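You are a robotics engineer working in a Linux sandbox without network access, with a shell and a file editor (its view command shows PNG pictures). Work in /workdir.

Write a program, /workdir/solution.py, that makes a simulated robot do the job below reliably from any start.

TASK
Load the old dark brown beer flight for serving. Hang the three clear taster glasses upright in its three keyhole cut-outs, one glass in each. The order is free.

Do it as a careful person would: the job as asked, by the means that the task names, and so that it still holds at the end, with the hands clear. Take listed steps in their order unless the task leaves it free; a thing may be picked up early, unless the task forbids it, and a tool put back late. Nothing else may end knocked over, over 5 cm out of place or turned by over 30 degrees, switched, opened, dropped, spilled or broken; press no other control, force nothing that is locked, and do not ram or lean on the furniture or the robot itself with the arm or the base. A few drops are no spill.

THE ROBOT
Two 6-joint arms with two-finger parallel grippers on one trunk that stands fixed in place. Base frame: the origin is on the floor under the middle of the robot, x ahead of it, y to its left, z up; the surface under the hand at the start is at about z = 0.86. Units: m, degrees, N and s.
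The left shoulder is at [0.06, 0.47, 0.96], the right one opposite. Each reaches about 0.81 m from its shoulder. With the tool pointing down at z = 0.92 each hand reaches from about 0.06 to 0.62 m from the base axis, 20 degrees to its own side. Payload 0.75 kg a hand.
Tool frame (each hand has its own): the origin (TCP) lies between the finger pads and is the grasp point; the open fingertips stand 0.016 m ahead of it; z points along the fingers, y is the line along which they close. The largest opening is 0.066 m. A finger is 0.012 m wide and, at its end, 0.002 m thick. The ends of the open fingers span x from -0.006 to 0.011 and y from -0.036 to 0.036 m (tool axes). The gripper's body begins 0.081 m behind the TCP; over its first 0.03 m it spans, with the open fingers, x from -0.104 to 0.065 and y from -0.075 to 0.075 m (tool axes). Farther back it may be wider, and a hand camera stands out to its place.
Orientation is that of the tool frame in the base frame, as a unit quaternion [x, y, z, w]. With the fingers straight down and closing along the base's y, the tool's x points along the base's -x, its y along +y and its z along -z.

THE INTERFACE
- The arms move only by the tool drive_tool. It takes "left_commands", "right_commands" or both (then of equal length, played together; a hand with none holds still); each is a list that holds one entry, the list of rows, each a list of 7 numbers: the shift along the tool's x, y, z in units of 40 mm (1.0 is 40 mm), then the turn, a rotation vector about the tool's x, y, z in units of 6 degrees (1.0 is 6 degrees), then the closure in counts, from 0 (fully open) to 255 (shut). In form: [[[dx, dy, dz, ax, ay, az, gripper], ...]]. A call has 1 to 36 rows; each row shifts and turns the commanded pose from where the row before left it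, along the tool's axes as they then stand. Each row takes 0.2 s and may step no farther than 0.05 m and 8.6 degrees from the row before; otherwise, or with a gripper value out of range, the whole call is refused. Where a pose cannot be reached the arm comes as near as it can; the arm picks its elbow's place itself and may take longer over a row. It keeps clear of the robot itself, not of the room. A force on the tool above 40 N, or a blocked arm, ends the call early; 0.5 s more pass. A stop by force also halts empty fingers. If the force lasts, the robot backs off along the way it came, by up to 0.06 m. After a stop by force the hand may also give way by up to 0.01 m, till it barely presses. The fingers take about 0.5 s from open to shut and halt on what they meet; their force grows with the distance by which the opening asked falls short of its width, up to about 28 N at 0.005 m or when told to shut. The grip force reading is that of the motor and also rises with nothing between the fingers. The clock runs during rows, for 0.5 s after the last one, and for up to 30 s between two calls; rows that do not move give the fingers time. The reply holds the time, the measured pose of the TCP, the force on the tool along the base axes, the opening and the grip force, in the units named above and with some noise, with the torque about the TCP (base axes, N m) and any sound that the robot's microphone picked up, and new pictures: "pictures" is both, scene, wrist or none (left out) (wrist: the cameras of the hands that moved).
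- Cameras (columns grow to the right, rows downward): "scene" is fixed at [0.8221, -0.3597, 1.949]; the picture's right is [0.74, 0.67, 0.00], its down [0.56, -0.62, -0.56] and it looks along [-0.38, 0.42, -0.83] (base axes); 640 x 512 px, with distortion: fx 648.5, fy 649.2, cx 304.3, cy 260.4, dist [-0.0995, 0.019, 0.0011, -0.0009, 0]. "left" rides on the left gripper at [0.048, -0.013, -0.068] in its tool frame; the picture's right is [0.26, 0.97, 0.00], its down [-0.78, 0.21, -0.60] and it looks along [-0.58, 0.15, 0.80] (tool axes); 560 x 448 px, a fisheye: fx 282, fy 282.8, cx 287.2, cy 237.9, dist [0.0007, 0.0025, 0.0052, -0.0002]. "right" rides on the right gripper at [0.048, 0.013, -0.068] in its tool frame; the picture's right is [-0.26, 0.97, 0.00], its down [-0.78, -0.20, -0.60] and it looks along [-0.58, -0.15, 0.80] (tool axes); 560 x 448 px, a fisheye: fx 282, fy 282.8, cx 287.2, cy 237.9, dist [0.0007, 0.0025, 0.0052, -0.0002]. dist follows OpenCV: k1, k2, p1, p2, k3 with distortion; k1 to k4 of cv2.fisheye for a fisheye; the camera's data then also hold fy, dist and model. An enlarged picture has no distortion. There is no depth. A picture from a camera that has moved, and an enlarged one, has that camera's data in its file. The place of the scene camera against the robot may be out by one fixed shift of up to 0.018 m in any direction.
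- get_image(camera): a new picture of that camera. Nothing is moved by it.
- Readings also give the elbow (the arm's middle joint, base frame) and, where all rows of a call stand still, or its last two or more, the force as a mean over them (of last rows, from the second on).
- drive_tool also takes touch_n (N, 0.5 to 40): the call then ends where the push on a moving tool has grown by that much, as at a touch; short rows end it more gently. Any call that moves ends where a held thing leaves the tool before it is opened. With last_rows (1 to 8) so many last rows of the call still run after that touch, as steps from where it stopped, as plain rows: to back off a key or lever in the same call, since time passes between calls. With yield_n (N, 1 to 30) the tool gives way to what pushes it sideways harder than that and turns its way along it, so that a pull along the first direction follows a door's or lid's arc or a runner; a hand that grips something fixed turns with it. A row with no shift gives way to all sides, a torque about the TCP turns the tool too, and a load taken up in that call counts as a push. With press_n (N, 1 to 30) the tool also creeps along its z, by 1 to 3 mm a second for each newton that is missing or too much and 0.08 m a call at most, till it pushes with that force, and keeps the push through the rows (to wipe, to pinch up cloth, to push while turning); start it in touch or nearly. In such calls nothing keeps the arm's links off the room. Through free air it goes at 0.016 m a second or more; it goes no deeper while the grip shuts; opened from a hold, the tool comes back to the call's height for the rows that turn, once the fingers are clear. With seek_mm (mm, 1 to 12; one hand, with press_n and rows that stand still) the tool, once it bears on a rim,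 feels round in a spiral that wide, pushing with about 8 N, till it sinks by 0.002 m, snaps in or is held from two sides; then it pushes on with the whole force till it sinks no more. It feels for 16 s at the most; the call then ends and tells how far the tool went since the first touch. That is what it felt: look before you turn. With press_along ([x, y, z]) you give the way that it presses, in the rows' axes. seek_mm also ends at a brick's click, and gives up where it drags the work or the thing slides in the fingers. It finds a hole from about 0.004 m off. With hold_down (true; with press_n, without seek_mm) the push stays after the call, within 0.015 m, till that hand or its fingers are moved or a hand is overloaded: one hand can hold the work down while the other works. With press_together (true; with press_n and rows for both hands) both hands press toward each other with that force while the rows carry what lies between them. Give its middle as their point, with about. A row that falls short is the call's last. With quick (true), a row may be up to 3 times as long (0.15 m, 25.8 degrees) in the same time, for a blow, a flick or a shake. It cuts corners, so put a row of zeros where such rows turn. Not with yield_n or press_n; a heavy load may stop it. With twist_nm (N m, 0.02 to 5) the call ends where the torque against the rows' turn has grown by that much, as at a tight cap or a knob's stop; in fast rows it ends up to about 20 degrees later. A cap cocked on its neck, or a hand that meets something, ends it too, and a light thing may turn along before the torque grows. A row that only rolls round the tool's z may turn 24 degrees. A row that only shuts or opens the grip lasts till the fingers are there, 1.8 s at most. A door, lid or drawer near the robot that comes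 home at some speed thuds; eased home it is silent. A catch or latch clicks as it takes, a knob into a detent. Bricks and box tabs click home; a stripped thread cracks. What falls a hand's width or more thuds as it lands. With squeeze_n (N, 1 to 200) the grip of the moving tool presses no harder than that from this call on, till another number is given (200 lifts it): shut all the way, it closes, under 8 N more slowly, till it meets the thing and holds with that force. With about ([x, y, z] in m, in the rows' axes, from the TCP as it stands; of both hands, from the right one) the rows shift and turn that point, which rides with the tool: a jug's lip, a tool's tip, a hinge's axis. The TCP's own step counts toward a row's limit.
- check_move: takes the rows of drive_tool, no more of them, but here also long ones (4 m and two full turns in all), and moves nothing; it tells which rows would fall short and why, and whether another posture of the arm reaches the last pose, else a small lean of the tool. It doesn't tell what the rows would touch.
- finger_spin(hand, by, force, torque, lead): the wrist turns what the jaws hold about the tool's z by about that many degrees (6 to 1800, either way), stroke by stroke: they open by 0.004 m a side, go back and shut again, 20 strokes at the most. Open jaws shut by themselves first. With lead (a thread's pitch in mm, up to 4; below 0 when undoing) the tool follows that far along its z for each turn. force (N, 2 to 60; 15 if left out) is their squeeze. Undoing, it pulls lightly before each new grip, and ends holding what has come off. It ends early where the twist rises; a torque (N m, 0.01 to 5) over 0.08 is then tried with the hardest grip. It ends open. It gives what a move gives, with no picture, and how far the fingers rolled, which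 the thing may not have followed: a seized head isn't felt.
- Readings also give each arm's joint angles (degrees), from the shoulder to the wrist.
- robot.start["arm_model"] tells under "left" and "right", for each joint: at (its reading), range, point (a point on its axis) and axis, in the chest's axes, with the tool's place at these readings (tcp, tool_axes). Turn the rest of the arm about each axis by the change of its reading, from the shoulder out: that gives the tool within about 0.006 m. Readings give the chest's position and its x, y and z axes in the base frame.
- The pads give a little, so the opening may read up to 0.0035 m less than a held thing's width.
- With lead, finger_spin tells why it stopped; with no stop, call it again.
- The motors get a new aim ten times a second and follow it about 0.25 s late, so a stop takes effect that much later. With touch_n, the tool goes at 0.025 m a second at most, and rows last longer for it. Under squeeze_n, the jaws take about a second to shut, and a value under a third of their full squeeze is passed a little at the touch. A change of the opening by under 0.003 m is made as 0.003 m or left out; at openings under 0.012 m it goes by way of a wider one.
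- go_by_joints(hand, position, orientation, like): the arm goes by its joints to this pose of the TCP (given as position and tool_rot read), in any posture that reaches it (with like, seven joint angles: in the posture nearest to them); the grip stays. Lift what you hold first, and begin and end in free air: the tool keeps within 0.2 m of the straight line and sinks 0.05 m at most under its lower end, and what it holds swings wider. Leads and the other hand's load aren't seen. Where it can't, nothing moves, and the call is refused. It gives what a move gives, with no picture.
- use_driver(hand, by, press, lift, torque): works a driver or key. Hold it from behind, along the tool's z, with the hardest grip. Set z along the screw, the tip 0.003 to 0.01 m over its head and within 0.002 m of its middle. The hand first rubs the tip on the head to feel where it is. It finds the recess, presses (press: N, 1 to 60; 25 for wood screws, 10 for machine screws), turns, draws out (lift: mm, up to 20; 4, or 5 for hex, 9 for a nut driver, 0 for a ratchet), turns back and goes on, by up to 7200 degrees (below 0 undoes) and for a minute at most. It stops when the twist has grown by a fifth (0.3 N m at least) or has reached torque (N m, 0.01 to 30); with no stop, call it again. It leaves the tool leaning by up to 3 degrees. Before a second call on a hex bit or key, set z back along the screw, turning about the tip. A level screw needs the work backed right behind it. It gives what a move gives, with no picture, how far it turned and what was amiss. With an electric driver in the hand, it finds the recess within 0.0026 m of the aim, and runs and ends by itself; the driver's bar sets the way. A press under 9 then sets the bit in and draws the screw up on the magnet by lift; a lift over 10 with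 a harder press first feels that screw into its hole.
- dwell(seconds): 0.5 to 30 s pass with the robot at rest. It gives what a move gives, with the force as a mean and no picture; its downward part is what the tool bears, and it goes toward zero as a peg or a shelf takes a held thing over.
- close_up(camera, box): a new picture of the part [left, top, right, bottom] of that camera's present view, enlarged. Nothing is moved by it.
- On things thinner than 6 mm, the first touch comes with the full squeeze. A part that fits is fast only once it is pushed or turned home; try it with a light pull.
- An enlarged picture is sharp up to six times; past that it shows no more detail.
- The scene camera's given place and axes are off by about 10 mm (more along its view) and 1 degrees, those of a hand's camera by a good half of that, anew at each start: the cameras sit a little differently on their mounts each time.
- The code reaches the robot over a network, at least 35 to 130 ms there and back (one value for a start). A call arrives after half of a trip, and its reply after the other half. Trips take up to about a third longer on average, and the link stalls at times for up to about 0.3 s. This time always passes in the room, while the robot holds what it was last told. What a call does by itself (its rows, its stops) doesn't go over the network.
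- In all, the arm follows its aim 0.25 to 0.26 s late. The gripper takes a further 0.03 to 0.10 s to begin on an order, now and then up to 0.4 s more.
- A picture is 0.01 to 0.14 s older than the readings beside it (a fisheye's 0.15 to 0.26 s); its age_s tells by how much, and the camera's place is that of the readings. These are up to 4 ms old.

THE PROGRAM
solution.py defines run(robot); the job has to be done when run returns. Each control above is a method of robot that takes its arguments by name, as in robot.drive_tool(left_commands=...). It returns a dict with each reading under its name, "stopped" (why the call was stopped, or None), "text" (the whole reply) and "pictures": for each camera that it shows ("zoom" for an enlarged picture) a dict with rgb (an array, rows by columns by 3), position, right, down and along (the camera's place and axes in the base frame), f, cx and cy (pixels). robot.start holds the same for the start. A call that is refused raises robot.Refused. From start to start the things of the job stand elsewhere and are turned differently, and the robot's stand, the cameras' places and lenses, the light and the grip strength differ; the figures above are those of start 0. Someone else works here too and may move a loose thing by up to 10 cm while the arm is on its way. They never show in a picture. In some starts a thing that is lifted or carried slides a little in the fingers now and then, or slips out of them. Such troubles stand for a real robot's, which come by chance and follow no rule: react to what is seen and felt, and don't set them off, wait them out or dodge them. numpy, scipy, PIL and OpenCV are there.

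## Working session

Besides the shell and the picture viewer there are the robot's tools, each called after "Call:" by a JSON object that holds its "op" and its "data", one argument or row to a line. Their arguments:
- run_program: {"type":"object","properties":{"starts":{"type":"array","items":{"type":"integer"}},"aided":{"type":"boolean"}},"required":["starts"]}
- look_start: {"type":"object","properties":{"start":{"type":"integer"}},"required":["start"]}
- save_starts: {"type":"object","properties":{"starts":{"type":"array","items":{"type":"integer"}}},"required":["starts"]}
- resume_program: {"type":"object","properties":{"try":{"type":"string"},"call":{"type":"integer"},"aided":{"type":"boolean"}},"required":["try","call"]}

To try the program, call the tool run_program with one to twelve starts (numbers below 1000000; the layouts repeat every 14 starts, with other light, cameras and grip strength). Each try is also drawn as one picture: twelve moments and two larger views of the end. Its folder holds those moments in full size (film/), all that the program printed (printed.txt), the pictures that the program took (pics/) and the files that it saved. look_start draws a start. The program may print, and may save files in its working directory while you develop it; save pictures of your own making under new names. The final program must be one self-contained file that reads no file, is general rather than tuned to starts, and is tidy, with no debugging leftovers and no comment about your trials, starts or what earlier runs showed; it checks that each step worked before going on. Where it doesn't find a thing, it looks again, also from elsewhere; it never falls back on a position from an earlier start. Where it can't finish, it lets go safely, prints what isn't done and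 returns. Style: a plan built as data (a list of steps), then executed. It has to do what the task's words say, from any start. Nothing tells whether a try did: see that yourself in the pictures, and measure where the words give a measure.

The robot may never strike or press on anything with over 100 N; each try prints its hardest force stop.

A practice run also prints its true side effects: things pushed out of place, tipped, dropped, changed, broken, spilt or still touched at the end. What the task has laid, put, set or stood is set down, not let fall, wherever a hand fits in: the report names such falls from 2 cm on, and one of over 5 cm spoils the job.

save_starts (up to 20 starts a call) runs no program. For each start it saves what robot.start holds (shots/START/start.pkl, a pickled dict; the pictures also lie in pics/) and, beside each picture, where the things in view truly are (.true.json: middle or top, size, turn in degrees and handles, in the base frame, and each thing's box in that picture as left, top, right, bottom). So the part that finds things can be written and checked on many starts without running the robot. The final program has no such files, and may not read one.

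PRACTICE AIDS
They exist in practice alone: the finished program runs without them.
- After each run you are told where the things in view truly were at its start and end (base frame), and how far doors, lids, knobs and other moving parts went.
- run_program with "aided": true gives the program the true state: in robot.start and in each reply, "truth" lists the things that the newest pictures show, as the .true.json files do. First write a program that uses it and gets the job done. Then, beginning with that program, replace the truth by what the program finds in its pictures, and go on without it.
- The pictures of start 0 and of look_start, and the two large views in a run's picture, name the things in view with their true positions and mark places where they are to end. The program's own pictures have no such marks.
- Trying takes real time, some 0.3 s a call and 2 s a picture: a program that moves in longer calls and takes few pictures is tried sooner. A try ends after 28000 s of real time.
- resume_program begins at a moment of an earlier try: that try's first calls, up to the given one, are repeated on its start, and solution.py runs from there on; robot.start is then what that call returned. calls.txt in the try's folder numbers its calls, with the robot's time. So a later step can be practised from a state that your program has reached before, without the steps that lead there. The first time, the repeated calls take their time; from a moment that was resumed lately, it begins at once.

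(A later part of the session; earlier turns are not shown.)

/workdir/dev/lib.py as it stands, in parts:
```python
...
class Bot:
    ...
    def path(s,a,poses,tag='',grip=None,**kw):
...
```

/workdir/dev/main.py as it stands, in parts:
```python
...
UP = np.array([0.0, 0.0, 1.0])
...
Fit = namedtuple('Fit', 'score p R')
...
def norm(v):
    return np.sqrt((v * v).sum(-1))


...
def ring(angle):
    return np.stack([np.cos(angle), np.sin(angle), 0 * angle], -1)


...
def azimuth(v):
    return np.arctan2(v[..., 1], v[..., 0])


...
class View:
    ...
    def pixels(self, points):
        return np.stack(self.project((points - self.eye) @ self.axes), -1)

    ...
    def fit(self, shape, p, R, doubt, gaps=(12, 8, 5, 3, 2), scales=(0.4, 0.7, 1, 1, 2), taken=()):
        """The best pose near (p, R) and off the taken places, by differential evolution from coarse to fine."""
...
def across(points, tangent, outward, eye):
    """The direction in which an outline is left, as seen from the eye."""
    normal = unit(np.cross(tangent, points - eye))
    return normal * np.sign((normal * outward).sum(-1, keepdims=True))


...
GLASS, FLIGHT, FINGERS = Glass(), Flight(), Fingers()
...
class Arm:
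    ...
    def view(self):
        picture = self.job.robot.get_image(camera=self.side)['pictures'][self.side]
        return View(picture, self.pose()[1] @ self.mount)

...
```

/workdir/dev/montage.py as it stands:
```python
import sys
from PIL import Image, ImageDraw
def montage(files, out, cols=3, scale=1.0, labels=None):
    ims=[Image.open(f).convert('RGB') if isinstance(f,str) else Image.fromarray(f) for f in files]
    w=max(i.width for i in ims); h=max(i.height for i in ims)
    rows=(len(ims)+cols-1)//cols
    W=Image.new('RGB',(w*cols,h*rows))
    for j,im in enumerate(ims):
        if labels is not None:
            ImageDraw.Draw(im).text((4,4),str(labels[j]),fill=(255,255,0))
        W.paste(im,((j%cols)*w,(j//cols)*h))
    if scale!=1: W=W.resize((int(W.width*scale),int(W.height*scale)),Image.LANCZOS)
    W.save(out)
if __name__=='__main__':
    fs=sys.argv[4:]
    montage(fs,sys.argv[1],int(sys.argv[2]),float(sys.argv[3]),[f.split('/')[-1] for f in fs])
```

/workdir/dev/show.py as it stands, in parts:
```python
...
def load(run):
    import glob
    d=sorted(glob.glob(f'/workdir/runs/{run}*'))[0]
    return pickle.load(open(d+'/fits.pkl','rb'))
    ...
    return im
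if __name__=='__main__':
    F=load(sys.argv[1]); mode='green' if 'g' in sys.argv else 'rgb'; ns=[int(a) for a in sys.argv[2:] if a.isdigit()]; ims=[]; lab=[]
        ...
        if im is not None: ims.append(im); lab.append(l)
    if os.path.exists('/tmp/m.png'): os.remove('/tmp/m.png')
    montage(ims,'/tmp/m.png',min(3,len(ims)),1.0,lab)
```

```bash
cd /workdir; sed -n 12,150p runs/010_start1/printed.txt | cut -c1-190 | sed 's/check_load\///; s/ Glass / /'
```

```text
     hang left 2 -17 30
     fetch left [422.  13. 860.] -31 30
     hang left 1 -10 30
     fetch left [ 414. -123.  860.] -38 30
     hang left 0 -8 30
STEP fetch left #15
  #17 t=27.4 fetch/see_glass s=0.72 d=[ -0.8 -23.   -3.7] tilt=[-0.1  0.6] E=[ 6.3  0.1 -4.2] true=[0.35, 0.194, 0.913] 0
     move left calls=1 miss=[-0.5 -0.1  0.5] w=0.066 J=[-34.0, 31.2, 47.5] F=[0.1, 0.5, 6.5]
  #19 t=30.2 fetch/see_glass s=0.65 d=[24.8 55.  -1.3] tilt=[ 0.8 -0.2] E=[ 6.  -0.7 -5.5] true=[0.376, 0.249, 0.913] 0
Looking again, because the glass is not where it was.
  #22 t=36.0 survey/find_flight Flight s=0.72 d=[-1.8  2.7  0.3] tilt=[ 0.  -0.2] E=[10.2 20.7  0.3] true=[0.583, 0.15] -90.0
  #23 t=36.0 survey/find_glasses s=0.69 d=[-0.4  1.4  2. ] tilt=[ 0.7 -0.1] E=[ 9.3 22.4  1.5] true=[0.376, 0.249, 0.913] 0
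  #24 t=36.0 survey/find_glasses s=0.77 d=[1.3 4.6 3.4] tilt=[ 0.6 -0.1] E=[10.9 23.4  2.9] true=[0.406, -0.144, 0.913] 0
  #25 t=36.0 survey/find_glasses s=0.72 d=[-0.1  0.7  5.6] tilt=[ 0.8 -0.1] E=[11.6 23.6  5.1] true=[0.414, -0.008, 0.913] 0
PLAN 0.7s [562. 171. 969.] shift [ 9.8 11.7  2.7] mounts [array([ 2.6, -5.1, -7. ]), array([-2.9,  2.6,  5.4])]
     fetch left [383. 271. 860.] -23 30
     hang left 2 -17 30
     fetch left [422.  13. 860.] -31 30
     hang left 1 -10 30
     fetch left [ 414. -123.  860.] -38 30
     hang left 0 -8 30
STEP fetch left #25
  #27 t=40.9 fetch/see_glass s=0.71 d=[  0.3 -21.8  -4. ] tilt=[-0.3  0.1] E=[ 7.4  0.6 -4.5] true=[0.376, 0.249, 0.913] 0
     move left calls=1 miss=[ 1.4  1.  -2.2] w=0.066 J=[-34.4, 32.6, 48.7] F=[0.5, 0.5, 7.0]
  #29 t=43.8 fetch/see_glass s=0.66 d=[ 0.3 -2.7  0.3] tilt=[-0.1  0.2] E=[ 8.  -2.1 -4.2] true=[0.376, 0.249, 0.913] 0
     move left calls=1 miss=[ 0.8 -0.5  1. ] w=0.066 J=[-103.6, 26.9, 121.8] F=[3.7, 0.9, 6.9]
  #31 t=47.4 fetch/see_glass s=0.62 d=[-0.1 -4.8  5.3] tilt=[-1.7  1.9] E=[ 6.4 -5.2  1.1] true=[0.376, 0.249, 0.913] 0
     move left calls=1 miss=[-0.5  0.6 -1.2] w=0.066 J=[-118.3, 29.4, 137.8] F=[2.0, 0.1, 8.3]
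  #33 t=49.4 fetch/see_glass s=0.55 d=[-4.1  0.1  0.9] tilt=[1.2 1.9] E=[ 5.  -5.1  2.1] true=[0.376, 0.249, 0.913] 0
     move left calls=5 miss=[ 0.3  0.2 -0.3] w=0.066 J=[-124.8, 26.5, 141.3] F=[-1.4, -1.8, -10.1]
  #39 t=55.8 fetch/see_glass s=0.60 d=[-0.5 -1.   0.2] tilt=[1.4 1.4] E=[ 4.7 -6.6  2.3] true=[0.376, 0.249, 0.913] 0
     move left calls=1 miss=[-0.9 -0.5  0.3] w=0.066 J=[-127.6, 25.2, 142.6] F=[-8.6, 7.4, 0.1]
  #41 t=58.2 fetch/see_glass s=0.55 d=[-1.1  0.3  0.7] tilt=[3. 2.] E=[ 5.  -5.8  2.9] true=[0.376, 0.249, 0.913] 0
     move left calls=6 miss=[-0.   0.2 -0.7] w=0.066 J=[-125.8, 23.0, 139.6] F=[0.6, -1.3, 5.9]
  #48 t=65.8 fetch/see_glass s=0.59 d=[ 0.7 -0.2 -1.3] tilt=[2.3 1.8] E=[ 5.1 -6.2  1.6] true=[0.376, 0.249, 0.913] 0
  #50 t=68.1 fetch/see_load s=0.58 d=[-0.5  0.4 -0.3] tilt=[1.  2.4] E=[ 2.5 -5.2  1.3] true=[0.377, 0.249, 0.913] 0 w=[0.0598, 0.066]
  #52 t=69.9 see_load s=0.58 d=[0.  1.3 0.1] tilt=[1.6 2.3] E=[ 3.8 -4.4  1.8] true=[0.375, 0.25, 0.923] 1 w=[0.0598, 0.066]
  #54 t=72.5 see_load s=0.60 d=[ 14.9   1.4 -23.4] tilt=[-8.4  2.4] E=[ 4.6 -6.2  1.1] true=[0.38, 0.25, 0.916] 9 w=[0.0618, 0.066]
Looking again, because the glass has slid in the fingers.
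STEP stand left #55
  #56 t=74.3 stand/see_load s=0.60 d=[ 0.5 -0.9 -0.2] tilt=[-8.7  2.3] E=[ 5.2 -7.5  0.6] true=[0.38, 0.25, 0.917] 9 w=[0.0618, 0.066]
  #58 t=77.5 stand/see_load s=0.60 d=[ 0.5 -0.2 -0.8] tilt=[0.5 0.2] E=[ 5.  -4.7 -1.7] true=[0.387, 0.246, 0.929] 2 w=[0.0618, 0.066]
     move left calls=1 miss=[0.2 0.1 2.2] w=0.0618 J=[-71.2, 13.2, 83.1] F=[-1.3, -1.1, 7.0]
  #60 t=79.9 stand/see_load s=0.59 d=[-1.4  0.7  0.5] tilt=[ 0.6 -0.2] E=[ 5.7 -5.6 -0.7] true=[0.387, 0.247, 0.913] 2 w=[0.0618, 0.066]
     move left calls=1 miss=[-0.3 -0.3 -0.8] w=0.066 J=[-106.4, 12.6, 118.8] F=[1.2, -0.9, 3.8]
     move left calls=1 miss=[ 1.  -0.7  0.2] w=0.066 J=[-101.2, 15.7, 116.4] F=[11.2, -7.7, -3.5]
  #64 t=88.8 let_go/see_glass s=0.58 d=[-2.2  3.1 -0.2] tilt=[0.5 1.4] E=[ 4.8 -2.9  0.2] true=[0.388, 0.247, 0.913] 0
  #67 t=96.6 survey/find_flight Flight s=0.72 d=[-1.9  2.5 -0.1] tilt=[ 0.1 -0.2] E=[10.1 20.5 -0.1] true=[0.583, 0.15] -90.0
  #68 t=96.6 survey/find_glasses s=0.77 d=[1.8 5.  4.2] tilt=[ 0.7 -0.1] E=[11.4 23.9  3.7] true=[0.406, -0.144, 0.913] 0
  #69 t=96.6 survey/find_glasses s=0.73 d=[1.2 5.  5.8] tilt=[0.5 0.1] E=[12.7 23.1  5.3] true=[0.414, -0.008, 0.913] 0
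  #70 t=96.6 survey/find_glasses s=0.64 d=[ 1.  -0.5  1.3] tilt=[ 0.6 -0.1] E=[ 8.5 22.5  0.8] true=[0.388, 0.247, 0.913] 0
PLAN 0.7s [562. 170. 969.] shift [ 9.8 11.7  2.7] mounts [array([ 2.6, -5.1, -7. ]), array([-2.9,  2.6,  5.4])]
     fetch left [423.  12. 860.] -31 30
     hang left 2 -17 30
     fetch left [ 414. -123.  860.] -38 30
     hang left 1 -10 30
     fetch left [395. 269. 860.] -22 30
     hang left 0 -8 30
STEP fetch left #70
  #72 t=103.9 fetch/see_glass s=0.67 d=[ -1.  -21.   -1.6] tilt=[-0.6  0.3] E=[ 7.4 -0.2 -2.1] true=[0.414, -0.008, 0.913] 0
     move left calls=1 miss=[-1.5 -1.4 -1.8] w=0.066 J=[-38.8, 39.5, 57.7] F=[0.6, -3.4, 6.8]
  #74 t=106.5 fetch/see_glass s=0.55 d=[-0.4 -4.4 -0.2] tilt=[0.3 0.7] E=[ 7.9 -4.3 -2.3] true=[0.414, -0.008, 0.913] 0
     move left calls=1 miss=[1.  0.9 1. ] w=0.066 J=[-87.7, 30.9, 107.9] F=[1.7, -1.2, 5.7]
  #76 t=109.9 fetch/see_glass s=0.49 d=[-2.5 -2.5  3.3] tilt=[-0.4  2.7] E=[ 4.7 -4.9  0.9] true=[0.414, -0.008, 0.913] 0
     move left calls=1 miss=[-0.6 -1.1  0.5] w=0.066 J=[-93.2, 31.2, 114.2] F=[-3.9, 10.7, 3.3]
  #78 t=112.0 fetch/see_glass s=0.45 d=[-1.1  0.3 -0. ] tilt=[1.1 2.1] E=[ 4.9 -5.2  0.9] true=[0.414, -0.008, 0.913] 0
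     move left calls=3 miss=[ 0.  -0.4  1.3] w=0.066 J=[-90.7, 28.1, 109.2] F=[7.7, -15.9, -5.2]
  #82 t=116.5 fetch/see_glass s=0.57 d=[-1.7  0.7 -0. ] tilt=[0.9 1.7] E=[ 3.1 -4.8  0.9] true=[0.414, -0.008, 0.913] 0
     move left calls=1 miss=[-0.8  0.9 -1.7] w=0.066 J=[-86.1, 26.8, 103.4] F=[-8.2, 13.7, 2.0]
  #84 t=118.9 fetch/see_glass s=0.54 d=[-0.5  0.3  0.1] tilt=[1.8 1.6] E=[ 3.3 -4.6  1. ] true=[0.414, -0.008, 0.913] 0
     move left calls=3 miss=[ 0.7  0.2 -0.8] w=0.066 J=[-82.7, 26.6, 99.1] F=[1.6, -1.6, 4.7]
  #88 t=123.0 fetch/see_glass s=0.53 d=[-0.3 -0.5  0.2] tilt=[1.5 1.5] E=[ 2.8 -5.2  1.3] true=[0.414, -0.008, 0.913] 0
  #90 t=125.3 fetch/see_load s=0.54 d=[0.2 0.3 0. ] tilt=[1.  1.9] E=[ 2.6 -5.5  1.3] true=[0.414, -0.007, 0.913] 1 w=[0.0589, 0.066]
  #92 t=127.1 see_load s=0.57 d=[-0.4  0.1  0.7] tilt=[2.4 0.8] E=[ 3.1 -5.6  2.3] true=[0.413, -0.008, 0.922] 0 w=[0.0589, 0.066]
  #94 t=129.1 see_load s=0.54 d=[ 0.4  0.3 -0.1] tilt=[0.7 2.3] E=[ 2.2 -4.3  1.3] true=[0.412, -0.01, 0.938] 1 w=[0.0589, 0.066]
  #96 t=132.8 see_load s=0.43 d=[ 17.8  -6.3 -17.6] tilt=[-8.7  6.4] E=[ 9.1 -4.9  0.9] true=[0.351, 0.029, 1.034] 10 w=[0.0607, 0.066]
Looking again, because the glass has slid in the fingers.
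STEP stand left #99
  #101 t=139.8 stand/see_load s=0.53 d=[ 1.1 -1.9 -5.8] tilt=[ 8.7 -3.3] E=[18.4 -8.8 -8.7] true=[0.35, 0.114, 1.056] 1 w=[0.0606, 0.066]
  #103 t=143.2 stand/see_load s=0.54 d=[ 1.  -0.1 -0.4] tilt=[0.4 0.6] E=[ 20.3 -11.6  -4.9] true=[0.341, 0.121, 0.98] 9 w=[0.0607, 0.066]
  #105 t=145.5 stand/see_load s=0.51 d=[ 0.4  0.2 -0.2] tilt=[-0.1 -0.1] E=[ 19.5 -13.1  -4. ] true=[0.339, 0.122, 0.931] 9 w=[0.0607, 0.066]
     move left calls=1 miss=[ 0.3 -0.6  1.7] w=0.0607 J=[-98.7, 23.3, 112.0] F=[0.2, 0.6, 5.7]
  #107 t=148.2 stand/see_load s=0.50 d=[-0.1  1.1  0. ] tilt=[0.1 0.5] E=[ 19.2 -11.2  -3.9] true=[0.343, 0.123, 0.915] 9 w=[0.0607, 0.066]
     move left calls=1 miss=[1.  0.4 1.2] w=0.066 J=[-112.9, 24.9, 127.7] F=[2.0, -0.5, 6.4]
     move left calls=1 miss=[-0.3 -1.9  1.4] w=0.066 J=[-108.0, 28.4, 126.0] F=[7.9, -11.3, -5.2]
  #111 t=156.8 let_go/see_glass s=0.54 d=[-22.9  15.7   3.7] tilt=[2.  1.3] E=[ 4.  -3.5  1.6] true=[0.337, 0.131, 0.913] 1
Looking again, because the glass is not where it was.
  #116 t=170.1 survey/find_flight Flight s=0.71 d=[-1.9  2.2 -0.6] tilt=[-0.  -0.2] E=[10.1 20.2 -0.6] true=[0.583, 0.15] -90.0
  #117 t=170.1 survey/find_glasses s=0.76 d=[2.2 5.2 4.6] tilt=[ 0.6 -0. ] E=[11.7 24.1  4.1] true=[0.406, -0.144, 0.913] 0
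  #118 t=170.1 survey/find_glasses s=0.72 d=[2.6 3.  3.4] tilt=[ 0.7 -0.4] E=[ 9.2 22.6  2.9] true=[0.339, 0.13, 0.913] 0
  #119 t=170.1 survey/find_glasses s=0.63 d=[ 1.6 -0.6  2.4] tilt=[0.6 0. ] E=[ 9.1 22.4  1.9] true=[0.388, 0.247, 0.913] 0
PLAN 0.7s [562. 170. 969.] shift [ 9.8 11.7  2.7] mounts [array([ 2.6, -5.1, -7. ]), array([-2.9,  2.6,  5.4])]
     fetch left [ 415. -123.  860.] -38 30
     hang left 2 -17 30
     fetch left [345. 152. 860.] -33 30
     hang left 1 -10 30
     fetch left [395. 269. 860.] -22 30
     hang left 0 -8 30
STEP fetch left #119
  #121 t=178.7 fetch/see_glass s=0.57 d=[ -2.  -22.3  -1.3] tilt=[0. 1.] E=[ 6.7 -0.  -1.8] true=[0.406, -0.144, 0.913] 0
     move left calls=1 miss=[ 0.9  0.1 -0.5] w=0.066 J=[-29.3, 48.1, 43.7] F=[10.0, -25.6, 2.6]
  #123 t=181.1 fetch/see_glass s=0.53 d=[-0.4 -2.5  0. ] tilt=[0.1 0.2] E=[ 6.4 -3.3 -1.8] true=[0.406, -0.144, 0.913] 0
     move left calls=1 miss=[-2.1 -1.   0. ] w=0.066 J=[-68.5, 30.2, 83.7] F=[0.7, 0.3, 4.6]
  #125 t=184.2 fetch/see_glass s=0.42 d=[-2.6 -6.7  7.4] tilt=[-0.6  4.4] E=[ 3.2 -6.2  5.4] true=[0.406, -0.144, 0.913] 0
     move left calls=1 miss=[ 0.4  1.2 -2.1] w=0.066 J=[-71.2, 29.3, 86.6] F=[-6.7, 16.1, 3.1]
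  #127 t=186.0 fetch/see_glass s=0.42 d=[ 12.9  -1.7 -12.6] tilt=[-5.7  2.2] E=[11.4 -9.9 -7.4] true=[0.406, -0.144, 0.913] 0
     move left calls=5 miss=[-0.2 -0.2 -1.6] w=0.066 J=[-62.6, 29.6, 76.0] F=[7.7, -24.7, -5.1]
  #133 t=192.8 fetch/see_glass s=0.52 d=[-15.    7.5   7. ] tilt=[1.2 2.3] E=[ 2.7 -2.3 -0.1] true=[0.406, -0.144, 0.913] 0
     move left calls=1 miss=[-1.   0.8 -3.8] w=0.066 J=[-56.3, 30.4, 68.5] F=[-9.4, 22.4, 0.9]
  #135 t=195.1 fetch/see_glass s=0.53 d=[-0.5 -0.7  0.5] tilt=[1.2 1.2] E=[ 2.1 -4.   0.4] true=[0.406, -0.144, 0.913] 0
     move left calls=4 miss=[ 0.8 -0.2  0.4] w=0.066 J=[-52.6, 32.2, 64.0] F=[2.9, -3.9, 3.2]
  #140 t=200.1 fetch/see_glass s=0.50 d=[-1.2  1.2  0.3] tilt=[1.9 0.7] E=[ 1.6 -3.2  0.7] true=[0.406, -0.144, 0.913] 0
  #142 t=202.2 fetch/see_load s=0.51 d=[-0.2 -0.6  0.3] tilt=[2.  0.6] E=[ 1.5 -3.9  1. ] true=[0.406, -0.144, 0.913] 0 w=[0.0604, 0.066]
  #144 t=204.0 see_load s=0.49 d=[ 1.1 -0.5  0.4] tilt=[1.9 0.6] E=[ 2.4 -3.5  1.4] true=[0.405, -0.144, 0.922] 0 w=[0.0604, 0.066]
Looking again, because the left arm stopped: it fell short.
STEP stand left #147
  #148 t=208.3 stand/see_load s=0.52 d=[ 1.4 -1.  -0.8] tilt=[2.1 0.8] E=[ 2.7 -3.9  0.4] true=[0.403, -0.142, 0.925] 1 w=[0.0604, 0.066]
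  #150 t=209.9 stand/see_load s=0.49 d=[ 0.7 -0.9 -0.7] tilt=[-0.9  0.9] E=[ 1.7 -4.2  0.5] true=[0.4, -0.14, 0.924] 2 w=[0.0604, 0.066]
     move left calls=1 miss=[-1.4 -1.1  5.5] w=0.0604 J=[-54.5, 33.4, 64.3] F=[-7.8, 23.4, 3.4]
  #152 t=212.3 stand/see_load s=0.47 d=[-0.7  0.2 -0.3] tilt=[0.2 0.3] E=[ 1.9 -3.7  0.9] true=[0.399, -0.143, 0.913] 2 w=[0.0604, 0.066]
     move left calls=1 miss=[-0.3  0.2  1.6] w=0.066 J=[-55.9, 32.7, 66.1] F=[-0.6, -1.6, 4.4]
     move left calls=1 miss=[-0.6 -0.2  4.8] w=0.066 J=[-67.4, 31.5, 80.3] F=[7.8, -22.3, -5.7]
  #156 t=219.2 let_go/see_glass s=0.43 d=[-5.1  6.8  0.4] tilt=[-0.4  1.6] E=[ 1.  -3.8 -0. ] true=[0.395, -0.135, 0.913] 0
  #159 t=228.0 survey/find_flight Flight s=0.72 d=[-2.1  2.4 -0.6] tilt=[ 0.1 -0.1] E=[ 9.9 20.4 -0.6] true=[0.583, 0.15] -90.0
  #160 t=228.0 survey/find_glasses s=0.76 d=[1.  3.7 4.5] tilt=[0.7 0. ] E=[11.6 23.7  4. ] true=[0.395, -0.135, 0.913] 0
  #161 t=228.0 survey/find_glasses s=0.71 d=[3.6 2.8 4.8] tilt=[ 0.7 -0.2] E=[10.2 22.7  4.3] true=[0.339, 0.13, 0.913] 0
  #162 t=228.0 survey/find_glasses s=0.62 d=[ 2.3 -0.4  3.2] tilt=[ 0.5 -0.1] E=[ 9.7 22.6  2.7] true=[0.388, 0.247, 0.913] 0
PLAN 0.7s [562. 170. 969.] shift [ 9.8 11.7  2.7] mounts [array([ 2.6, -5.1, -7. ]), array([-2.9,  2.6,  5.4])]
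     fetch left [ 403. -114.  860.] -39 30
     hang left 2 -17 30
     fetch left [395. 269. 860.] -22 30
     hang left 1 -10 30
     fetch left [346. 152. 860.] -33 30
     hang left 0 -8 30
STEP fetch left #162
  #164 t=236.3 fetch/see_glass s=0.54 d=[ -1.3 -22.8  -3. ] tilt=[0.2 0.7] E=[ 7.3 -1.2 -3.5] true=[0.395, -0.135, 0.913] 0
     move left calls=1 miss=[1.1 0.5 0.1] w=0.066 J=[-30.1, 46.7, 44.7] F=[8.4, -23.1, 2.7]
  #166 t=238.9 fetch/see_glass s=0.48 d=[ 2.3 -3.2 -0.6] tilt=[ 0.2 -1. ] E=[ 9.7 -6.  -4.1] true=[0.395, -0.135, 0.913] 0
     move left calls=1 miss=[-1.4  0.5 -1. ] w=0.066 J=[-71.3, 30.0, 87.0] F=[0.5, -3.0, 5.9]
```

```bash
cd /workdir; sed -n 1,7p runs/010_start1/printed.txt | cut -c1-190; grep -B12 -A12 "#271 LINE" runs/010_start1/printed.txt | cut -c1-190; sed -n 266,276p runs/010_start1/calls.txt;  python -c "
import pickle
F=pickle.load(open('runs/010_start1/fits.pkl','rb'))
f=[f for f in F if f['n']==270][0]
print([t for t in f['truth'] if 'glass' in t['name']]); print(f['state'])"; for i in 0 2 3; do head -5 runs/010_start$i/printed.txt | cut -c1-170; grep -m1 PLAN runs/010_start$i/printed.txt; done
```

```text
  #3 t=3.4 calibrate/find_flight Flight s=0.72 d=[ 0.5  2.6 -2.7] tilt=[ 0.  -0.3] E=[ 0.5  8.6 -2.7] true=[0.583, 0.15] -90.0
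  #5 t=8.3 run/calibrate Fingers s=0.91 d=[ 3.7  4.5 -6.9] tilt=[ 1.8 -0.3]
  #6 t=8.3 run/calibrate Flight s=0.51 d=[ 9.8 11.7  1. ] tilt=[-0.8 -1.3] E=[10.2 20.3 -1.7] true=[0.583, 0.15] -90.0
  #9 t=17.2 run/calibrate Fingers s=0.83 d=[-2.6 -3.1  5.3] tilt=[1.6 0.3]
  #10 t=17.2 run/calibrate Flight s=0.29 d=[ -4.8 -19.6  -0.3] tilt=[ 0.8 -0.7] E=[ -4.4 -11.   -3. ] true=[0.583, 0.15] -90.0
  #12 t=22.3 survey/find_flight Flight s=0.71 d=[-2.3  2.4 -0.8] tilt=[ 0.1 -0.2]
  #13 t=22.3 survey/find_glasses Glass s=0.77 d=[1.1 4.5 3.5] tilt=[ 0.7 -0.1] E=[10.8 23.4  3. ] true=[0.406, -0.144, 0.913] 0
  #255 t=353.6 check_load/see_load Glass s=0.57 d=[-0.8  0.5  0.3] tilt=[0.5 1.3] E=[ 5.5 -3.7  2.7] true=[0.463, 0.15, 1.033] 1 w=[0.0595, 0.066]
  #255 t=353.6 hang/see_flight Flight s=0.52 d=[ 0.3 -1.5 -0.7] tilt=[-0.4  2.3] E=[ 2.8 -5.   0.7] true=[0.583, 0.15] -90.0
     move left calls=4 miss=[0.  0.7 0. ] w=0.0595 J=[-58.6, 32.3, 71.6] F=[-12.0, 9.6, -1.3]
  #261 t=362.8 check_load/see_load Glass s=0.68 d=[-0.   0.  -0.9] tilt=[-1.1  3. ] E=[ 3.2 -3.9  1.3] true=[0.55, 0.152, 1.028] 2 w=[0.0595, 0.066]
     move left calls=2 miss=[-0.1 -0.8 -0.8] w=0.0595 J=[-66.3, 30.0, 80.7] F=[-12.3, 10.1, -1.3]
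  #264 t=366.8 hang/see_load Glass s=0.60 d=[-0.1 -0.3 -0. ] tilt=[-0.6  3.1] E=[ 4.1 -3.7  1.3] true=[0.55, 0.149, 0.99] 2 w=[0.0595, 0.066]
     move left calls=1 miss=[1.3 0.4 6.3] w=0.0594 J=[-74.6, 28.4, 90.0] F=[-1.0, 0.0, 7.1]
  #266 t=370.2 hang/see_load Glass s=0.61 d=[ 0.3 -0.4 -0.5] tilt=[-1.5  3. ] E=[ 3.1 -4.7  1. ] true=[0.553, 0.149, 0.963] 2 w=[0.0594, 0.066]
     move left calls=1 miss=[0.7 0.3 7.6] w=0.0593 J=[-75.0, 28.4, 90.3] F=[0.4, -1.5, 11.5]
  #268 t=372.2 hang/see_load Glass s=0.60 d=[ 0.2  0.4 -0.1] tilt=[-1.6  2.6] E=[ 3.8 -4.4  1.6] true=[0.552, 0.149, 0.962] 2 w=[0.0593, 0.066]
     move left calls=1 miss=[ 0.6 -0.   9. ] w=0.0593 J=[-75.3, 28.5, 90.6] F=[-2.1, 3.0, 11.9]
  #270 t=374.2 hang/see_load Glass s=0.59 d=[0.3 0.5 0.2] tilt=[-1.6  2.4] E=[ 4.1 -4.7  1.4] true=[0.552, 0.149, 0.962] 2 w=[0.0593, 0.066]
  #271 LINE left hand out of reach, approached as far as the arm can: row 1 (row 1: the arm can't take that pose from this posture; short by 0.0 m and 3.0 degrees)
Looking again, because the left arm stopped: it fell short.
STEP stand left #275
  #277 t=387.8 stand/see_load Glass s=0.66 d=[1.  0.6 3.1] tilt=[-1.   0.3] E=[ 3.  -1.7 -1. ] true=[0.408, 0.351, 1.059] 2 w=[0.0586, 0.066]
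  #279 t=391.2 stand/see_load Glass s=0.61 d=[-0.6  1.3  2.2] tilt=[ 1.  -0.8] E=[ 3.7 -3.2  1.1] true=[0.408, 0.354, 0.974] 2 w=[0.0586, 0.066]
  #281 t=394.7 stand/see_load Glass s=0.60 d=[ 0.1 -0.3  1.5] tilt=[ 1.5 -0.6] E=[ 4.5 -5.6  1.8] true=[0.408, 0.355, 0.925] 2 w=[0.0586, 0.066]
     move left calls=1 miss=[1.1 0.1 5.2] w=0.0586 J=[-137.9, 22.7, 148.4] F=[2.2, 0.2, 12.7]
  #283 t=397.1 stand/see_load Glass s=0.55 d=[-4.5  0.4  0.8] tilt=[ 2.  -0.2] E=[ 4.5 -6.6  2.4] true=[0.407, 0.356, 0.913] 2 w=[0.0586, 0.066]
     move left calls=3 miss=[-0.1  1.2 -1.2] w=0.066 J=[-139.7, 23.6, 150.3] F=[11.9, -6.6, -4.6]
     move left calls=1 miss=[-1.6 -0.1 -0.1] w=0.066 J=[-126.3, 25.1, 140.7] F=[12.2, -6.4, -5.4]
  #289 t=406.3 let_go/see_glass Glass s=0.60 d=[ 0.6  1.3 -0.2] tilt=[1.5 2.4] E=[ 5.4 -3.6  1.8] true=[0.406, 0.357, 0.913] 0
  #292 t=415.1 survey/find_flight Flight s=0.66 d=[-1.7  1.8  0.3] tilt=[-0.1 -0.1]
  #293 t=415.1 survey/find_glasses Glass s=0.72 d=[3.1 2.5 3.6] tilt=[ 0.5 -0.2] E=[ 9.5 22.3  3.1] true=[0.339, 0.13, 0.913] 0
266 370.2 s get_image
267 372.2 s drive_tool
268 372.2 s get_image
269 374.2 s drive_tool
270 374.2 s get_image
271 376.4 s drive_tool
272 377.1 s go_by_joints
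273 378.8 s drive_tool
274 381.9 s drive_tool
275 384.9 s drive_tool
276 387.8 s drive_tool
[{'name': 'taster glass', 'centre': [0.552, 0.149, 0.962], 'size': [0.067, 0.065, 0.105], 'yaw': -163.0, 'tilt': 2, 'foot_top_z': [0.908, 1.016]}, {'name': 'taster glass', 'centre': [0.339, 0.13, 0.913], 'size': [0.067, 0.065, 0.105], 'yaw': -143.0, 'tilt': 0, 'foot_top_z': [0.86, 0.965]}, {'name': 'taster glass', 'centre': [0.551, 0.059, 0.962], 'size': [0.067, 0.065, 0.105], 'yaw': -56.0, 'tilt': 1, 'foot_top_z': [0.908, 1.015]}]
{'stopped': None, 'time': 374.2, 'left_position': [0.5591, 0.1451, 0.9982], 'left_tool_rot': [0.07, 0.856, -0.051, 0.51], 'left_ft_force': [-2.1, 3.0, 11.9], 'left_ft_torque': [-0.19, 0.12, -0.11], 'left_width': 0.0593, 'left_finger_force': 16.8, 'left_joint angles': [41.9, 21.5, 0.0, 93.0, -75.3, 28.5, 90.6], 'left_elbow': [0.1831, 0.359, 1.2171], 'right_position': [0.3247, -0.4234, 1.1002], 'right_tool_rot': [-0.085, 0.981, 0.017, 0.175], 'right_ft_force': [-0.1, -0.4, -0.7], 'right_ft_torque': [0.03, 0.02, 0.01], 'right_width': 0.066, 'right_finger_force': 0.1, 'right_joint angles': [9.8, -29.9, 0.0, 112.7, 0.3, 77.0, -0.2], 'right_elbow': [-0.037, -0.487, 1.25], "left joints allow a turn about the tool's z of": [260.0, -80.0], 'chest position': [-0.0002, -0.0001, 0.96], 'chest axes': [[1.0, 0.0, 0.0002], [0.0, 1.0, 0.0], [-0.0002, 0.0, 1.0]]}
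  #3 t=3.2 calibrate/find_flight Flight s=0.77 d=[ 2.8 -6.8  5.7] tilt=[-0.  -0.1]
  #5 t=8.2 run/calibrate Fingers s=0.93 d=[-7.8 -3.   6. ] tilt=[ 1.8 -0.4]
  #6 t=8.2 run/calibrate Flight s=0.71 d=[-24.1  -3.3  -9.6] tilt=[-0.1 -1.6] E=[ 0.7 10.  -3.9] true=[0.633, 0.1] -90.0
  #9 t=17.1 run/calibrate Fingers s=0.88 d=[-0.6  1.3 -0.1] tilt=[1.6 0.1]
  #10 t=17.1 run/calibrate Flight s=0.41 d=[-27.9 -17.9   8.2] tilt=[-1.6  0.6]
PLAN 0.7s [601. 101. 969.] shift [-26.  -10.6  -5.7] mounts [array([-7. ,  4.3,  6.2]), array([-0.3, -1.4, -0.1])]
  #3 t=3.6 calibrate/find_flight Flight s=0.69 d=[ -1.7  -3.3 -11.4] tilt=[-0.1 -0.2]
  #5 t=8.5 run/calibrate Fingers s=0.81 d=[-9.5 -3.2  8. ] tilt=[ 1.6 -0.1]
  #6 t=8.5 run/calibrate Flight s=0.69 d=[-14.3 -14.3  13.6] tilt=[-0.3  1.6] E=[-4.  -7.5  2.2] true=[0.583, 0.05] -90.0
  #9 t=17.6 run/calibrate Fingers s=0.92 d=[ 6.3  1.7 -3.6] tilt=[1.8 0. ]
  #10 t=17.6 run/calibrate Flight s=0.43 d=[-10.7   1.3  24.9] tilt=[-3.8 -0.1] E=[-0.4  8.1 13.5] true=[0.583, 0.05] -90.0
PLAN 0.7s [549.  50. 969.] shift [-12.5  -6.5  11.4] mounts [array([-8.6,  4.8,  8.2]), array([ 6.4, -0.6, -3.8])]
  #3 t=3.7 calibrate/find_flight Flight s=0.67 d=[-4.7  3.8 -0.5] tilt=[-0.2  0. ]
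  #5 t=8.9 run/calibrate Fingers s=0.92 d=[ 3.9 -2.9  1.9] tilt=[ 1.7 -0.5]
  #6 t=8.9 run/calibrate Flight s=0.70 d=[-36.9   6.2  -8. ] tilt=[1.2 1.4] E=[-7.6  6.  -8.5] true=[0.633, 0.1] -90.0
  #9 t=18.1 run/calibrate Fingers s=0.89 d=[-1.2  5.1 -1.3] tilt=[1.8 0.5]
  #10 t=18.1 run/calibrate Flight s=0.42 d=[-13.9   1.3   2.7] tilt=[-1.6 -0.7]
PLAN 1.5s [605. 104. 969.] shift [-25.4   3.8   0.5] mounts [array([4.4, 2.2, 1.7]), array([-0.3, -5.2, -1.3])]
```

```bash
cd /workdir; cat > dev/wall.py <<'EOF'
import sys; sys.path.insert(0,'dev')
from show import *
from main import *
rows=[]
for run,ns in (('010_start1',(50,90,96,142,255,261,270)),('010_start2',(160,163,171,176)),('010_start3',(172,179,183)),('009',(40,42,46))):
    F=load(run)
    for n in ns:
        f=[f for f in F if f['n']==n and f['shape']=='Glass'][0]; v=view(f); _,p,R=f['fit']; eye=(v.eye-p)@R
        h,dr=np.meshgrid(np.linspace(0.105,0,210),np.linspace(-0.006,0.005,45),indexing='ij')
        cols=[]
        for s in (-1,1):
            r=0.019+0.118*h+dr; graze=np.arccos(np.clip((0.019+dr+0.118*eye[2])/norm(eye[:2]),-1,1))
            P=r[...,None]*ring(azimuth(eye)+s*graze)+h[...,None]*UP
            uv=v.pixels(P@R.T+p).astype(np.float32)
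            rgb=cv2.remap(v.picture['rgb'],uv[...,0],uv[...,1],cv2.INTER_LINEAR)
            g=cv2.remap(cv2.GaussianBlur(v.layers['green'],(0,0),1.0),uv[...,0],uv[...,1],cv2.INTER_LINEAR)
            g=np.repeat(np.clip(128+(g-np.median(g))*2500,0,255).astype(np.uint8)[...,None],3,-1)
            for im in (rgb,g): im[::10,24]=(255,0,0)
            cols.append(np.concatenate([rgb,g],0)); cols.append(np.zeros((420,2,3),np.uint8))
        rows.append(np.concatenate(cols+[np.full((420,6,3),255,np.uint8)],1))
im=np.concatenate([np.concatenate(rows[:8],1),np.concatenate(rows[8:16],1)],0)
if os.path.exists('/tmp/m.png'): os.remove('/tmp/m.png')
cv2.imwrite('/tmp/m.png',cv2.resize(im,None,fx=2,fy=1.3,interpolation=cv2.INTER_LINEAR)[...,::-1])
EOF
python dev/wall.py
```

```text
(no output)
```

View /tmp/m.png

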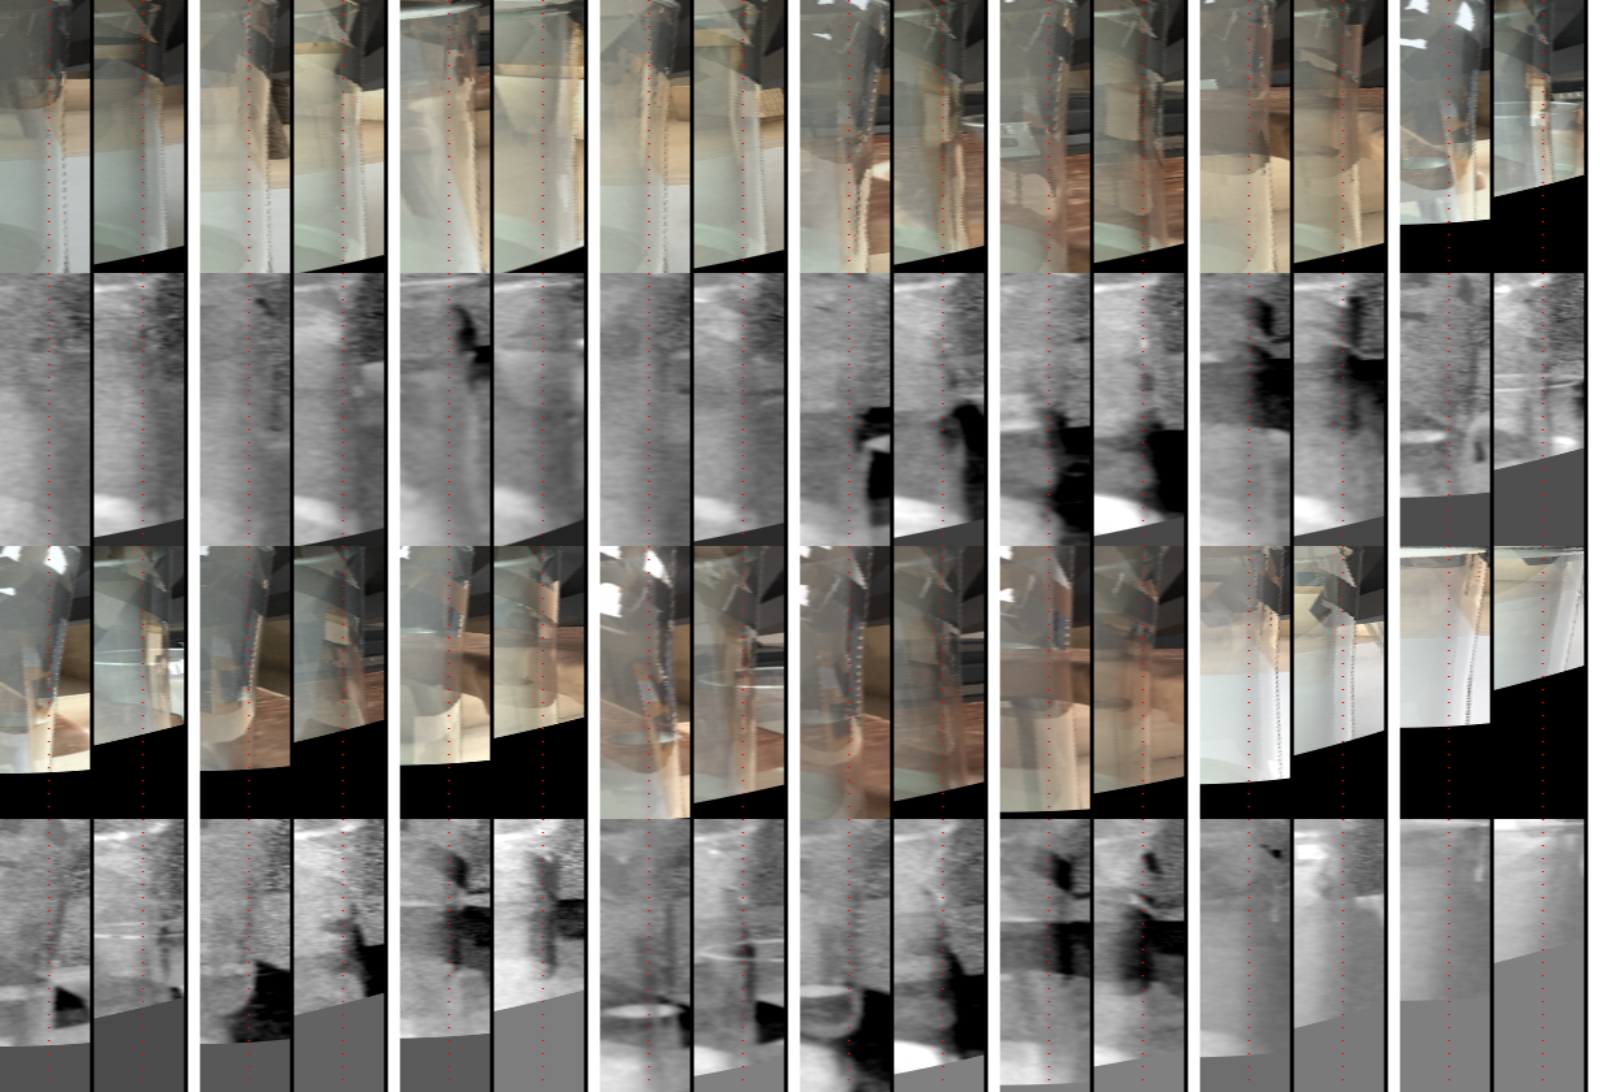

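```bash
cd /workdir; cat > dev/e1.py <<'EOF'
import sys,time; sys.path.insert(0,'dev')
from show import *
from main import *
np.set_printoptions(precision=1,suppress=True,linewidth=200)
CFG=dict(w=1.0,c=0.6,off=2.0,n=12,floor=0.01,mode='x',inner=1)
class V2(View):
    def __init__(s,picture,shift):
        super().__init__(picture,shift)
        L=cv2.GaussianBlur(s.layers['light'],(0,0),0.6)
        gx=cv2.Sobel(L,cv2.CV_32F,1,0,ksize=1)/2; gy=cv2.Sobel(L,cv2.CV_32F,0,1,ksize=1)/2
        if CFG['mode']=='x': e=abs(gx)
        elif CFG['mode']=='iso': e=np.hypot(gx,gy)
        elif CFG['mode']=='xx': e=abs(cv2.Sobel(L,cv2.CV_32F,2,0,ksize=1))
        elif CFG['mode']=='lap': e=abs(cv2.Laplacian(L,cv2.CV_32F,ksize=1))
        s.layers['grain']=np.log(cv2.GaussianBlur(e,(0,0),1.0)+CFG['floor'])
    def score(s,shape,p,R,gap):
        a=super().score(shape,p,R,gap)
        if shape is GLASS and CFG['w']: a=a+CFG['w']*0.3*super().score(LINE,p,R,gap)
        return a
class Line:
    layer='grain'
    @property
    def contrast(s): return CFG['c']
    def probes(s,eye,gap):
        up=np.float32(UP); W=0.021; T=0.118; n=CFG['n']
        graze=np.arccos(np.clip((W+T*eye[...,2])/norm(eye[...,:2]),-1,1))
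        height=np.tile(np.linspace(0.008,0.09,n,dtype=np.float32),2)[:,None]
        side=ring(azimuth(eye)+graze*np.repeat(np.float32([-1,1]),n))
        wall=(W+T*height)*side+height*up
        off=across(wall,T*side+up,side,eye)*CFG['off']*gap*norm(wall-eye)[...,None]
        return (np.concatenate([wall,wall],1),np.concatenate([wall+off,wall-off],1)) if CFG['inner'] else (wall,wall+off)
LINE=Line()
def refit(f):
    v=V2(f['picture'],f['eye']-f['picture']['position']); a,k=f['args']
    return v.fit(GLASS,f['p'],f['R'],f['doubt'],*a,**k)
def pose(f):
    s=f['state']; side=min(('left','right'),key=lambda x:norm(np.array(s[x+'_position'])-f['eye']))
    return np.array(s[side+'_position']),Rot.from_quat(s[side+'_tool_rot']).as_matrix()
def truth(f,fit):
    c=fit.p+0.0525*fit.R[:,2]; t=min([t for t in f['truth'] if 'glass' in t['name']],key=lambda t:norm(t['centre']-c)); return c-t['centre'],t
if __name__=='__main__':
    for a in sys.argv[2:]:
        k,v=a.split('='); CFG[k]=v if k=='mode' else int(v) if k=='n' else float(v)
    F=[f for f in load('010_start1') if 90<=f['n']<=152]+[f for f in load('009') if 21<=f['n']<=53]+[f for f in load('010_start2') if 140<=f['n']<=183]
    for f in F:
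        if f['shape']!='Glass' or f['who']=='find_glasses': continue
        old=Fit(*f['fit']); new=refit(f)
        print(f['n'],f"{f['who']:9s}",' | '.join(f"{x.score:.2f} E={str(truth(f,x)[0]*1000):19s} t={str(np.degrees(x.R[:2,2])):12s}" for x in (old,new)),truth(f,new)[1]['tilt'])
EOF
time python dev/e1.py x
```

```text
90 see_load  0.54 E=[ 2.6 -5.5  1.3]    t=[1.  1.9]    | 0.68 E=[ 2.5 -5.3  0.9]    t=[0.6 2.2]    1
92 see_load  0.57 E=[ 3.1 -5.6  2.3]    t=[2.4 0.8]    | 0.66 E=[ 2.  -4.4  1.2]    t=[0.8 2.1]    0
94 see_load  0.54 E=[ 2.2 -4.3  1.3]    t=[0.7 2.3]    | 0.61 E=[ 1.9 -4.2  1.6]    t=[1.7 2.2]    1
96 see_load  0.43 E=[ 9.1 -4.9  0.9]    t=[-8.7  6.4]  | 0.56 E=[ 8.1 -4.   0.8]    t=[-8.6  6.3]  10
101 see_load  0.53 E=[18.4 -8.8 -8.7]    t=[ 8.7 -3.3]  | 0.60 E=[ 6.7 -2.9 -1.2]    t=[1.2 0.8]    1
103 see_load  0.54 E=[ 20.3 -11.6  -4.9] t=[0.4 0.6]    | 0.52 E=[11.7 -8.9 -4.8]    t=[0.5 0.2]    9
105 see_load  0.51 E=[ 19.5 -13.1  -4. ] t=[-0.1 -0.1]  | 0.54 E=[ 11.  -11.2  -4. ] t=[0.3 0.3]    9
107 see_load  0.50 E=[ 19.2 -11.2  -3.9] t=[0.1 0.5]    | 0.68 E=[ 3.9 -5.5  1.2]    t=[-7.1  5.3]  9
111 see_glass 0.54 E=[ 4.  -3.5  1.6]    t=[2.  1.3]    | 0.62 E=[ 4.6 -4.9  2. ]    t=[2.3 0.9]    1
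121 see_glass 0.57 E=[ 6.7 -0.  -1.8]    t=[0. 1.]      | 0.70 E=[ 8.3 -1.1 -3.6]    t=[0.3 0.7]    0
123 see_glass 0.53 E=[ 6.4 -3.3 -1.8]    t=[0.1 0.2]    | 0.62 E=[ 7.7 -3.8 -2.1]    t=[0.1 0.4]    0
125 see_glass 0.42 E=[ 3.2 -6.2  5.4]    t=[-0.6  4.4]  | 0.53 E=[ 2.4 -4.8  4.9]    t=[-1.2  3.5]  0
127 see_glass 0.42 E=[11.4 -9.9 -7.4]    t=[-5.7  2.2]  | 0.51 E=[ 3.9 -4.2  0.1]    t=[-0.6  0.5]  0
133 see_glass 0.52 E=[ 2.7 -2.3 -0.1]    t=[1.2 2.3]    | 0.64 E=[ 2.6 -2.7  1.2]    t=[3.1 0.9]    0
135 see_glass 0.53 E=[ 2.1 -4.   0.4]    t=[1.2 1.2]    | 0.66 E=[ 2.1 -3.9  0.7]    t=[1.9 1. ]    0
140 see_glass 0.50 E=[ 1.6 -3.2  0.7]    t=[1.9 0.7]    | 0.62 E=[ 1.7 -3.6  0.8]    t=[2.1 1. ]    0
142 see_load  0.51 E=[ 1.5 -3.9  1. ]    t=[2.  0.6]    | 0.60 E=[ 2.2 -4.2  0.3]    t=[1.4 1.2]    0
144 see_load  0.49 E=[ 2.4 -3.5  1.4]    t=[1.9 0.6]    | 0.58 E=[ 2.7 -3.6  0.3]    t=[0.6 1.7]    0
148 see_load  0.52 E=[ 2.7 -3.9  0.4]    t=[2.1 0.8]    | 0.62 E=[ 2.8 -4.   0.4]    t=[2.1 1. ]    1
150 see_load  0.49 E=[ 1.7 -4.2  0.5]    t=[-0.9  0.9]  | 0.57 E=[ 2.3 -4.4  0.7]    t=[0.1 0.3]    2
152 see_load  0.47 E=[ 1.9 -3.7  0.9]    t=[0.2 0.3]    | 0.57 E=[ 2.  -3.6  1.5]    t=[ 1.8 -0.6]  2
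21 see_glass 0.59 E=[16.   4.   4.3]    t=[-3.9  1. ]  | 0.70 E=[16.9  4.   4.5]    t=[-3.4  1.5]  0
23 see_glass 0.59 E=[17.7  2.3  5.5]    t=[-0.  -0.3]  | 0.69 E=[17.3  2.5  5.3]    t=[-0.3 -0. ]  0
28 see_glass 0.48 E=[17.8  1.4  4.3]    t=[ 0.  -0.2]  | 0.56 E=[18.2  2.   4.4]    t=[0.1 0.1]    0
30 see_glass 0.48 E=[13.6  3.4  1.4]    t=[-3.1  0.7]  | 0.63 E=[14.1  2.7  2.4]    t=[-1.9  0.4]  0
34 see_glass 0.46 E=[14.5  2.   2.7]    t=[-0.8 -0.1]  | 0.59 E=[14.6  3.   2.2]    t=[-1.6  0.5]  0
38 see_glass 0.47 E=[14.6  1.6  2.6]    t=[-1.4  0.1]  | 0.61 E=[14.4  2.9  2.4]    t=[-1.9  0.5]  0
40 see_load  0.46 E=[13.3  2.1  2.5]    t=[-0.8  0.9]  | 0.62 E=[13.5  3.6  1.9]    t=[-2.1  1. ]  1
42 see_load  0.42 E=[16.   2.7 -1.1]    t=[ 0.9 -2.7]  | 0.47 E=[15.3  3.6 -1. ]    t=[ 0.9 -2.2]  2
44 see_load  0.36 E=[ 7.4  7.6 -4.7]    t=[ 0.1 -3.6]  | 0.40 E=[12.   6.3 -3.1]    t=[-2.4 -0.6]  3
46 see_load  0.41 E=[ 8.5  7.5 -6.3]    t=[ 1.4 -0.4]  | 0.43 E=[ 9.5  5.9 -6.3]    t=[1.  0.1]    5
49 see_load  0.36 E=[ 9.6  8.6 -6.4]    t=[-0.4  0.3]  | 0.41 E=[ 9.   6.  -6.3]    t=[-0.3  1. ]  5
51 see_load  0.35 E=[12.4  9.1 -2.8]    t=[-0.7  0.2]  | 0.45 E=[15.3  5.8 -1.5]    t=[-2.6  2.2]  4
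53 see_load  0.40 E=[14.8  3.4 -0.4]    t=[-0.2  0.3]  | 0.46 E=[13.9  4.2 -0.4]    t=[-0.1  0.4]  3
144 see_glass 0.52 E=[-6.4  1.  -6. ]    t=[0.5 0.3]    | 0.62 E=[-5.5  1.1 -4.5]    t=[ 3.  -0.1]  0
146 see_glass 0.45 E=[-6.   1.4 -4.5]    t=[ 1.7 -0.3]  | 0.57 E=[-6.1  1.5 -4.4]    t=[ 2.1 -0.3]  0
150 see_glass 0.44 E=[-6.1  2.4 -4.5]    t=[ 1.8 -0.6]  | 0.50 E=[-6.2  1.4 -4.7]    t=[1.1 0.1]    0
152 see_load  0.47 E=[-6.4  2.1 -3.9]    t=[2.  0.4]    | 0.54 E=[-6.6  1.7 -3.9]    t=[2.1 0.8]    1
154 see_load  0.43 E=[-6.5  0.6 -3.7]    t=[ 2.4 -0.2]  | 0.53 E=[-7.   0.1 -3.6]    t=[2.  0.2]    1
156 see_load  0.44 E=[-6.4 -1.  -3.8]    t=[1.5 0.5]    | 0.56 E=[-6.6 -1.3 -3.9]    t=[1.7 0.9]    1
158 see_load  0.52 E=[-3.4 -4.5  0.5]    t=[0.1 1.7]    | 0.60 E=[-1.9 -4.1  1.5]    t=[1.7 1.4]    2
160 see_load  0.46 E=[-3.3 -4.9  0.1]    t=[ 1.6 -0.3]  | 0.49 E=[-3.2 -3.6  0.5]    t=[ 2.3 -1. ]  1
163 see_load  0.43 E=[-3.4 -1.6  0.5]    t=[ 2.3 -0.8]  | 0.49 E=[-2.9 -3.3  0.4]    t=[ 1.7 -0.6]  0
165 see_load  0.48 E=[-2.7 -5.2  0.5]    t=[0.2 2. ]    | 0.55 E=[-2.8 -4.7  0.4]    t=[0.3 1.5]    3
171 see_load  0.53 E=[-3.4 -2.5  0. ]    t=[-0.6  0.3]  | 0.65 E=[-3.  -3.6  0.4]    t=[-0.6  1.4]  2
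174 see_load  0.53 E=[-2.8 -1.9 -0.5]    t=[-0.7  1.2]  | 0.64 E=[-2.8 -2.3 -0.7]    t=[-0.8  1.6]  1
176 see_load  0.50 E=[-4.5 -2.2 -1.2]    t=[1.2 1. ]    | 0.64 E=[-3.6 -2.3 -1.3]    t=[0.3 1.2]    1
180 see_glass 0.51 E=[-2.9 -3.4 -2.2]    t=[0.6 0.7]    | 0.57 E=[-2.  -2.8 -2. ]    t=[0.4 0.2]    2
183 hang      0.83 E=[-4.2 -6.8  2.5]    t=[-2.4  2.5]  | 0.89 E=[-1.6 -8.2  1.1]    t=[-2.5  2.4]  2
real	0m30.973s
user	0m31.113s
sys	0m0.307s
```

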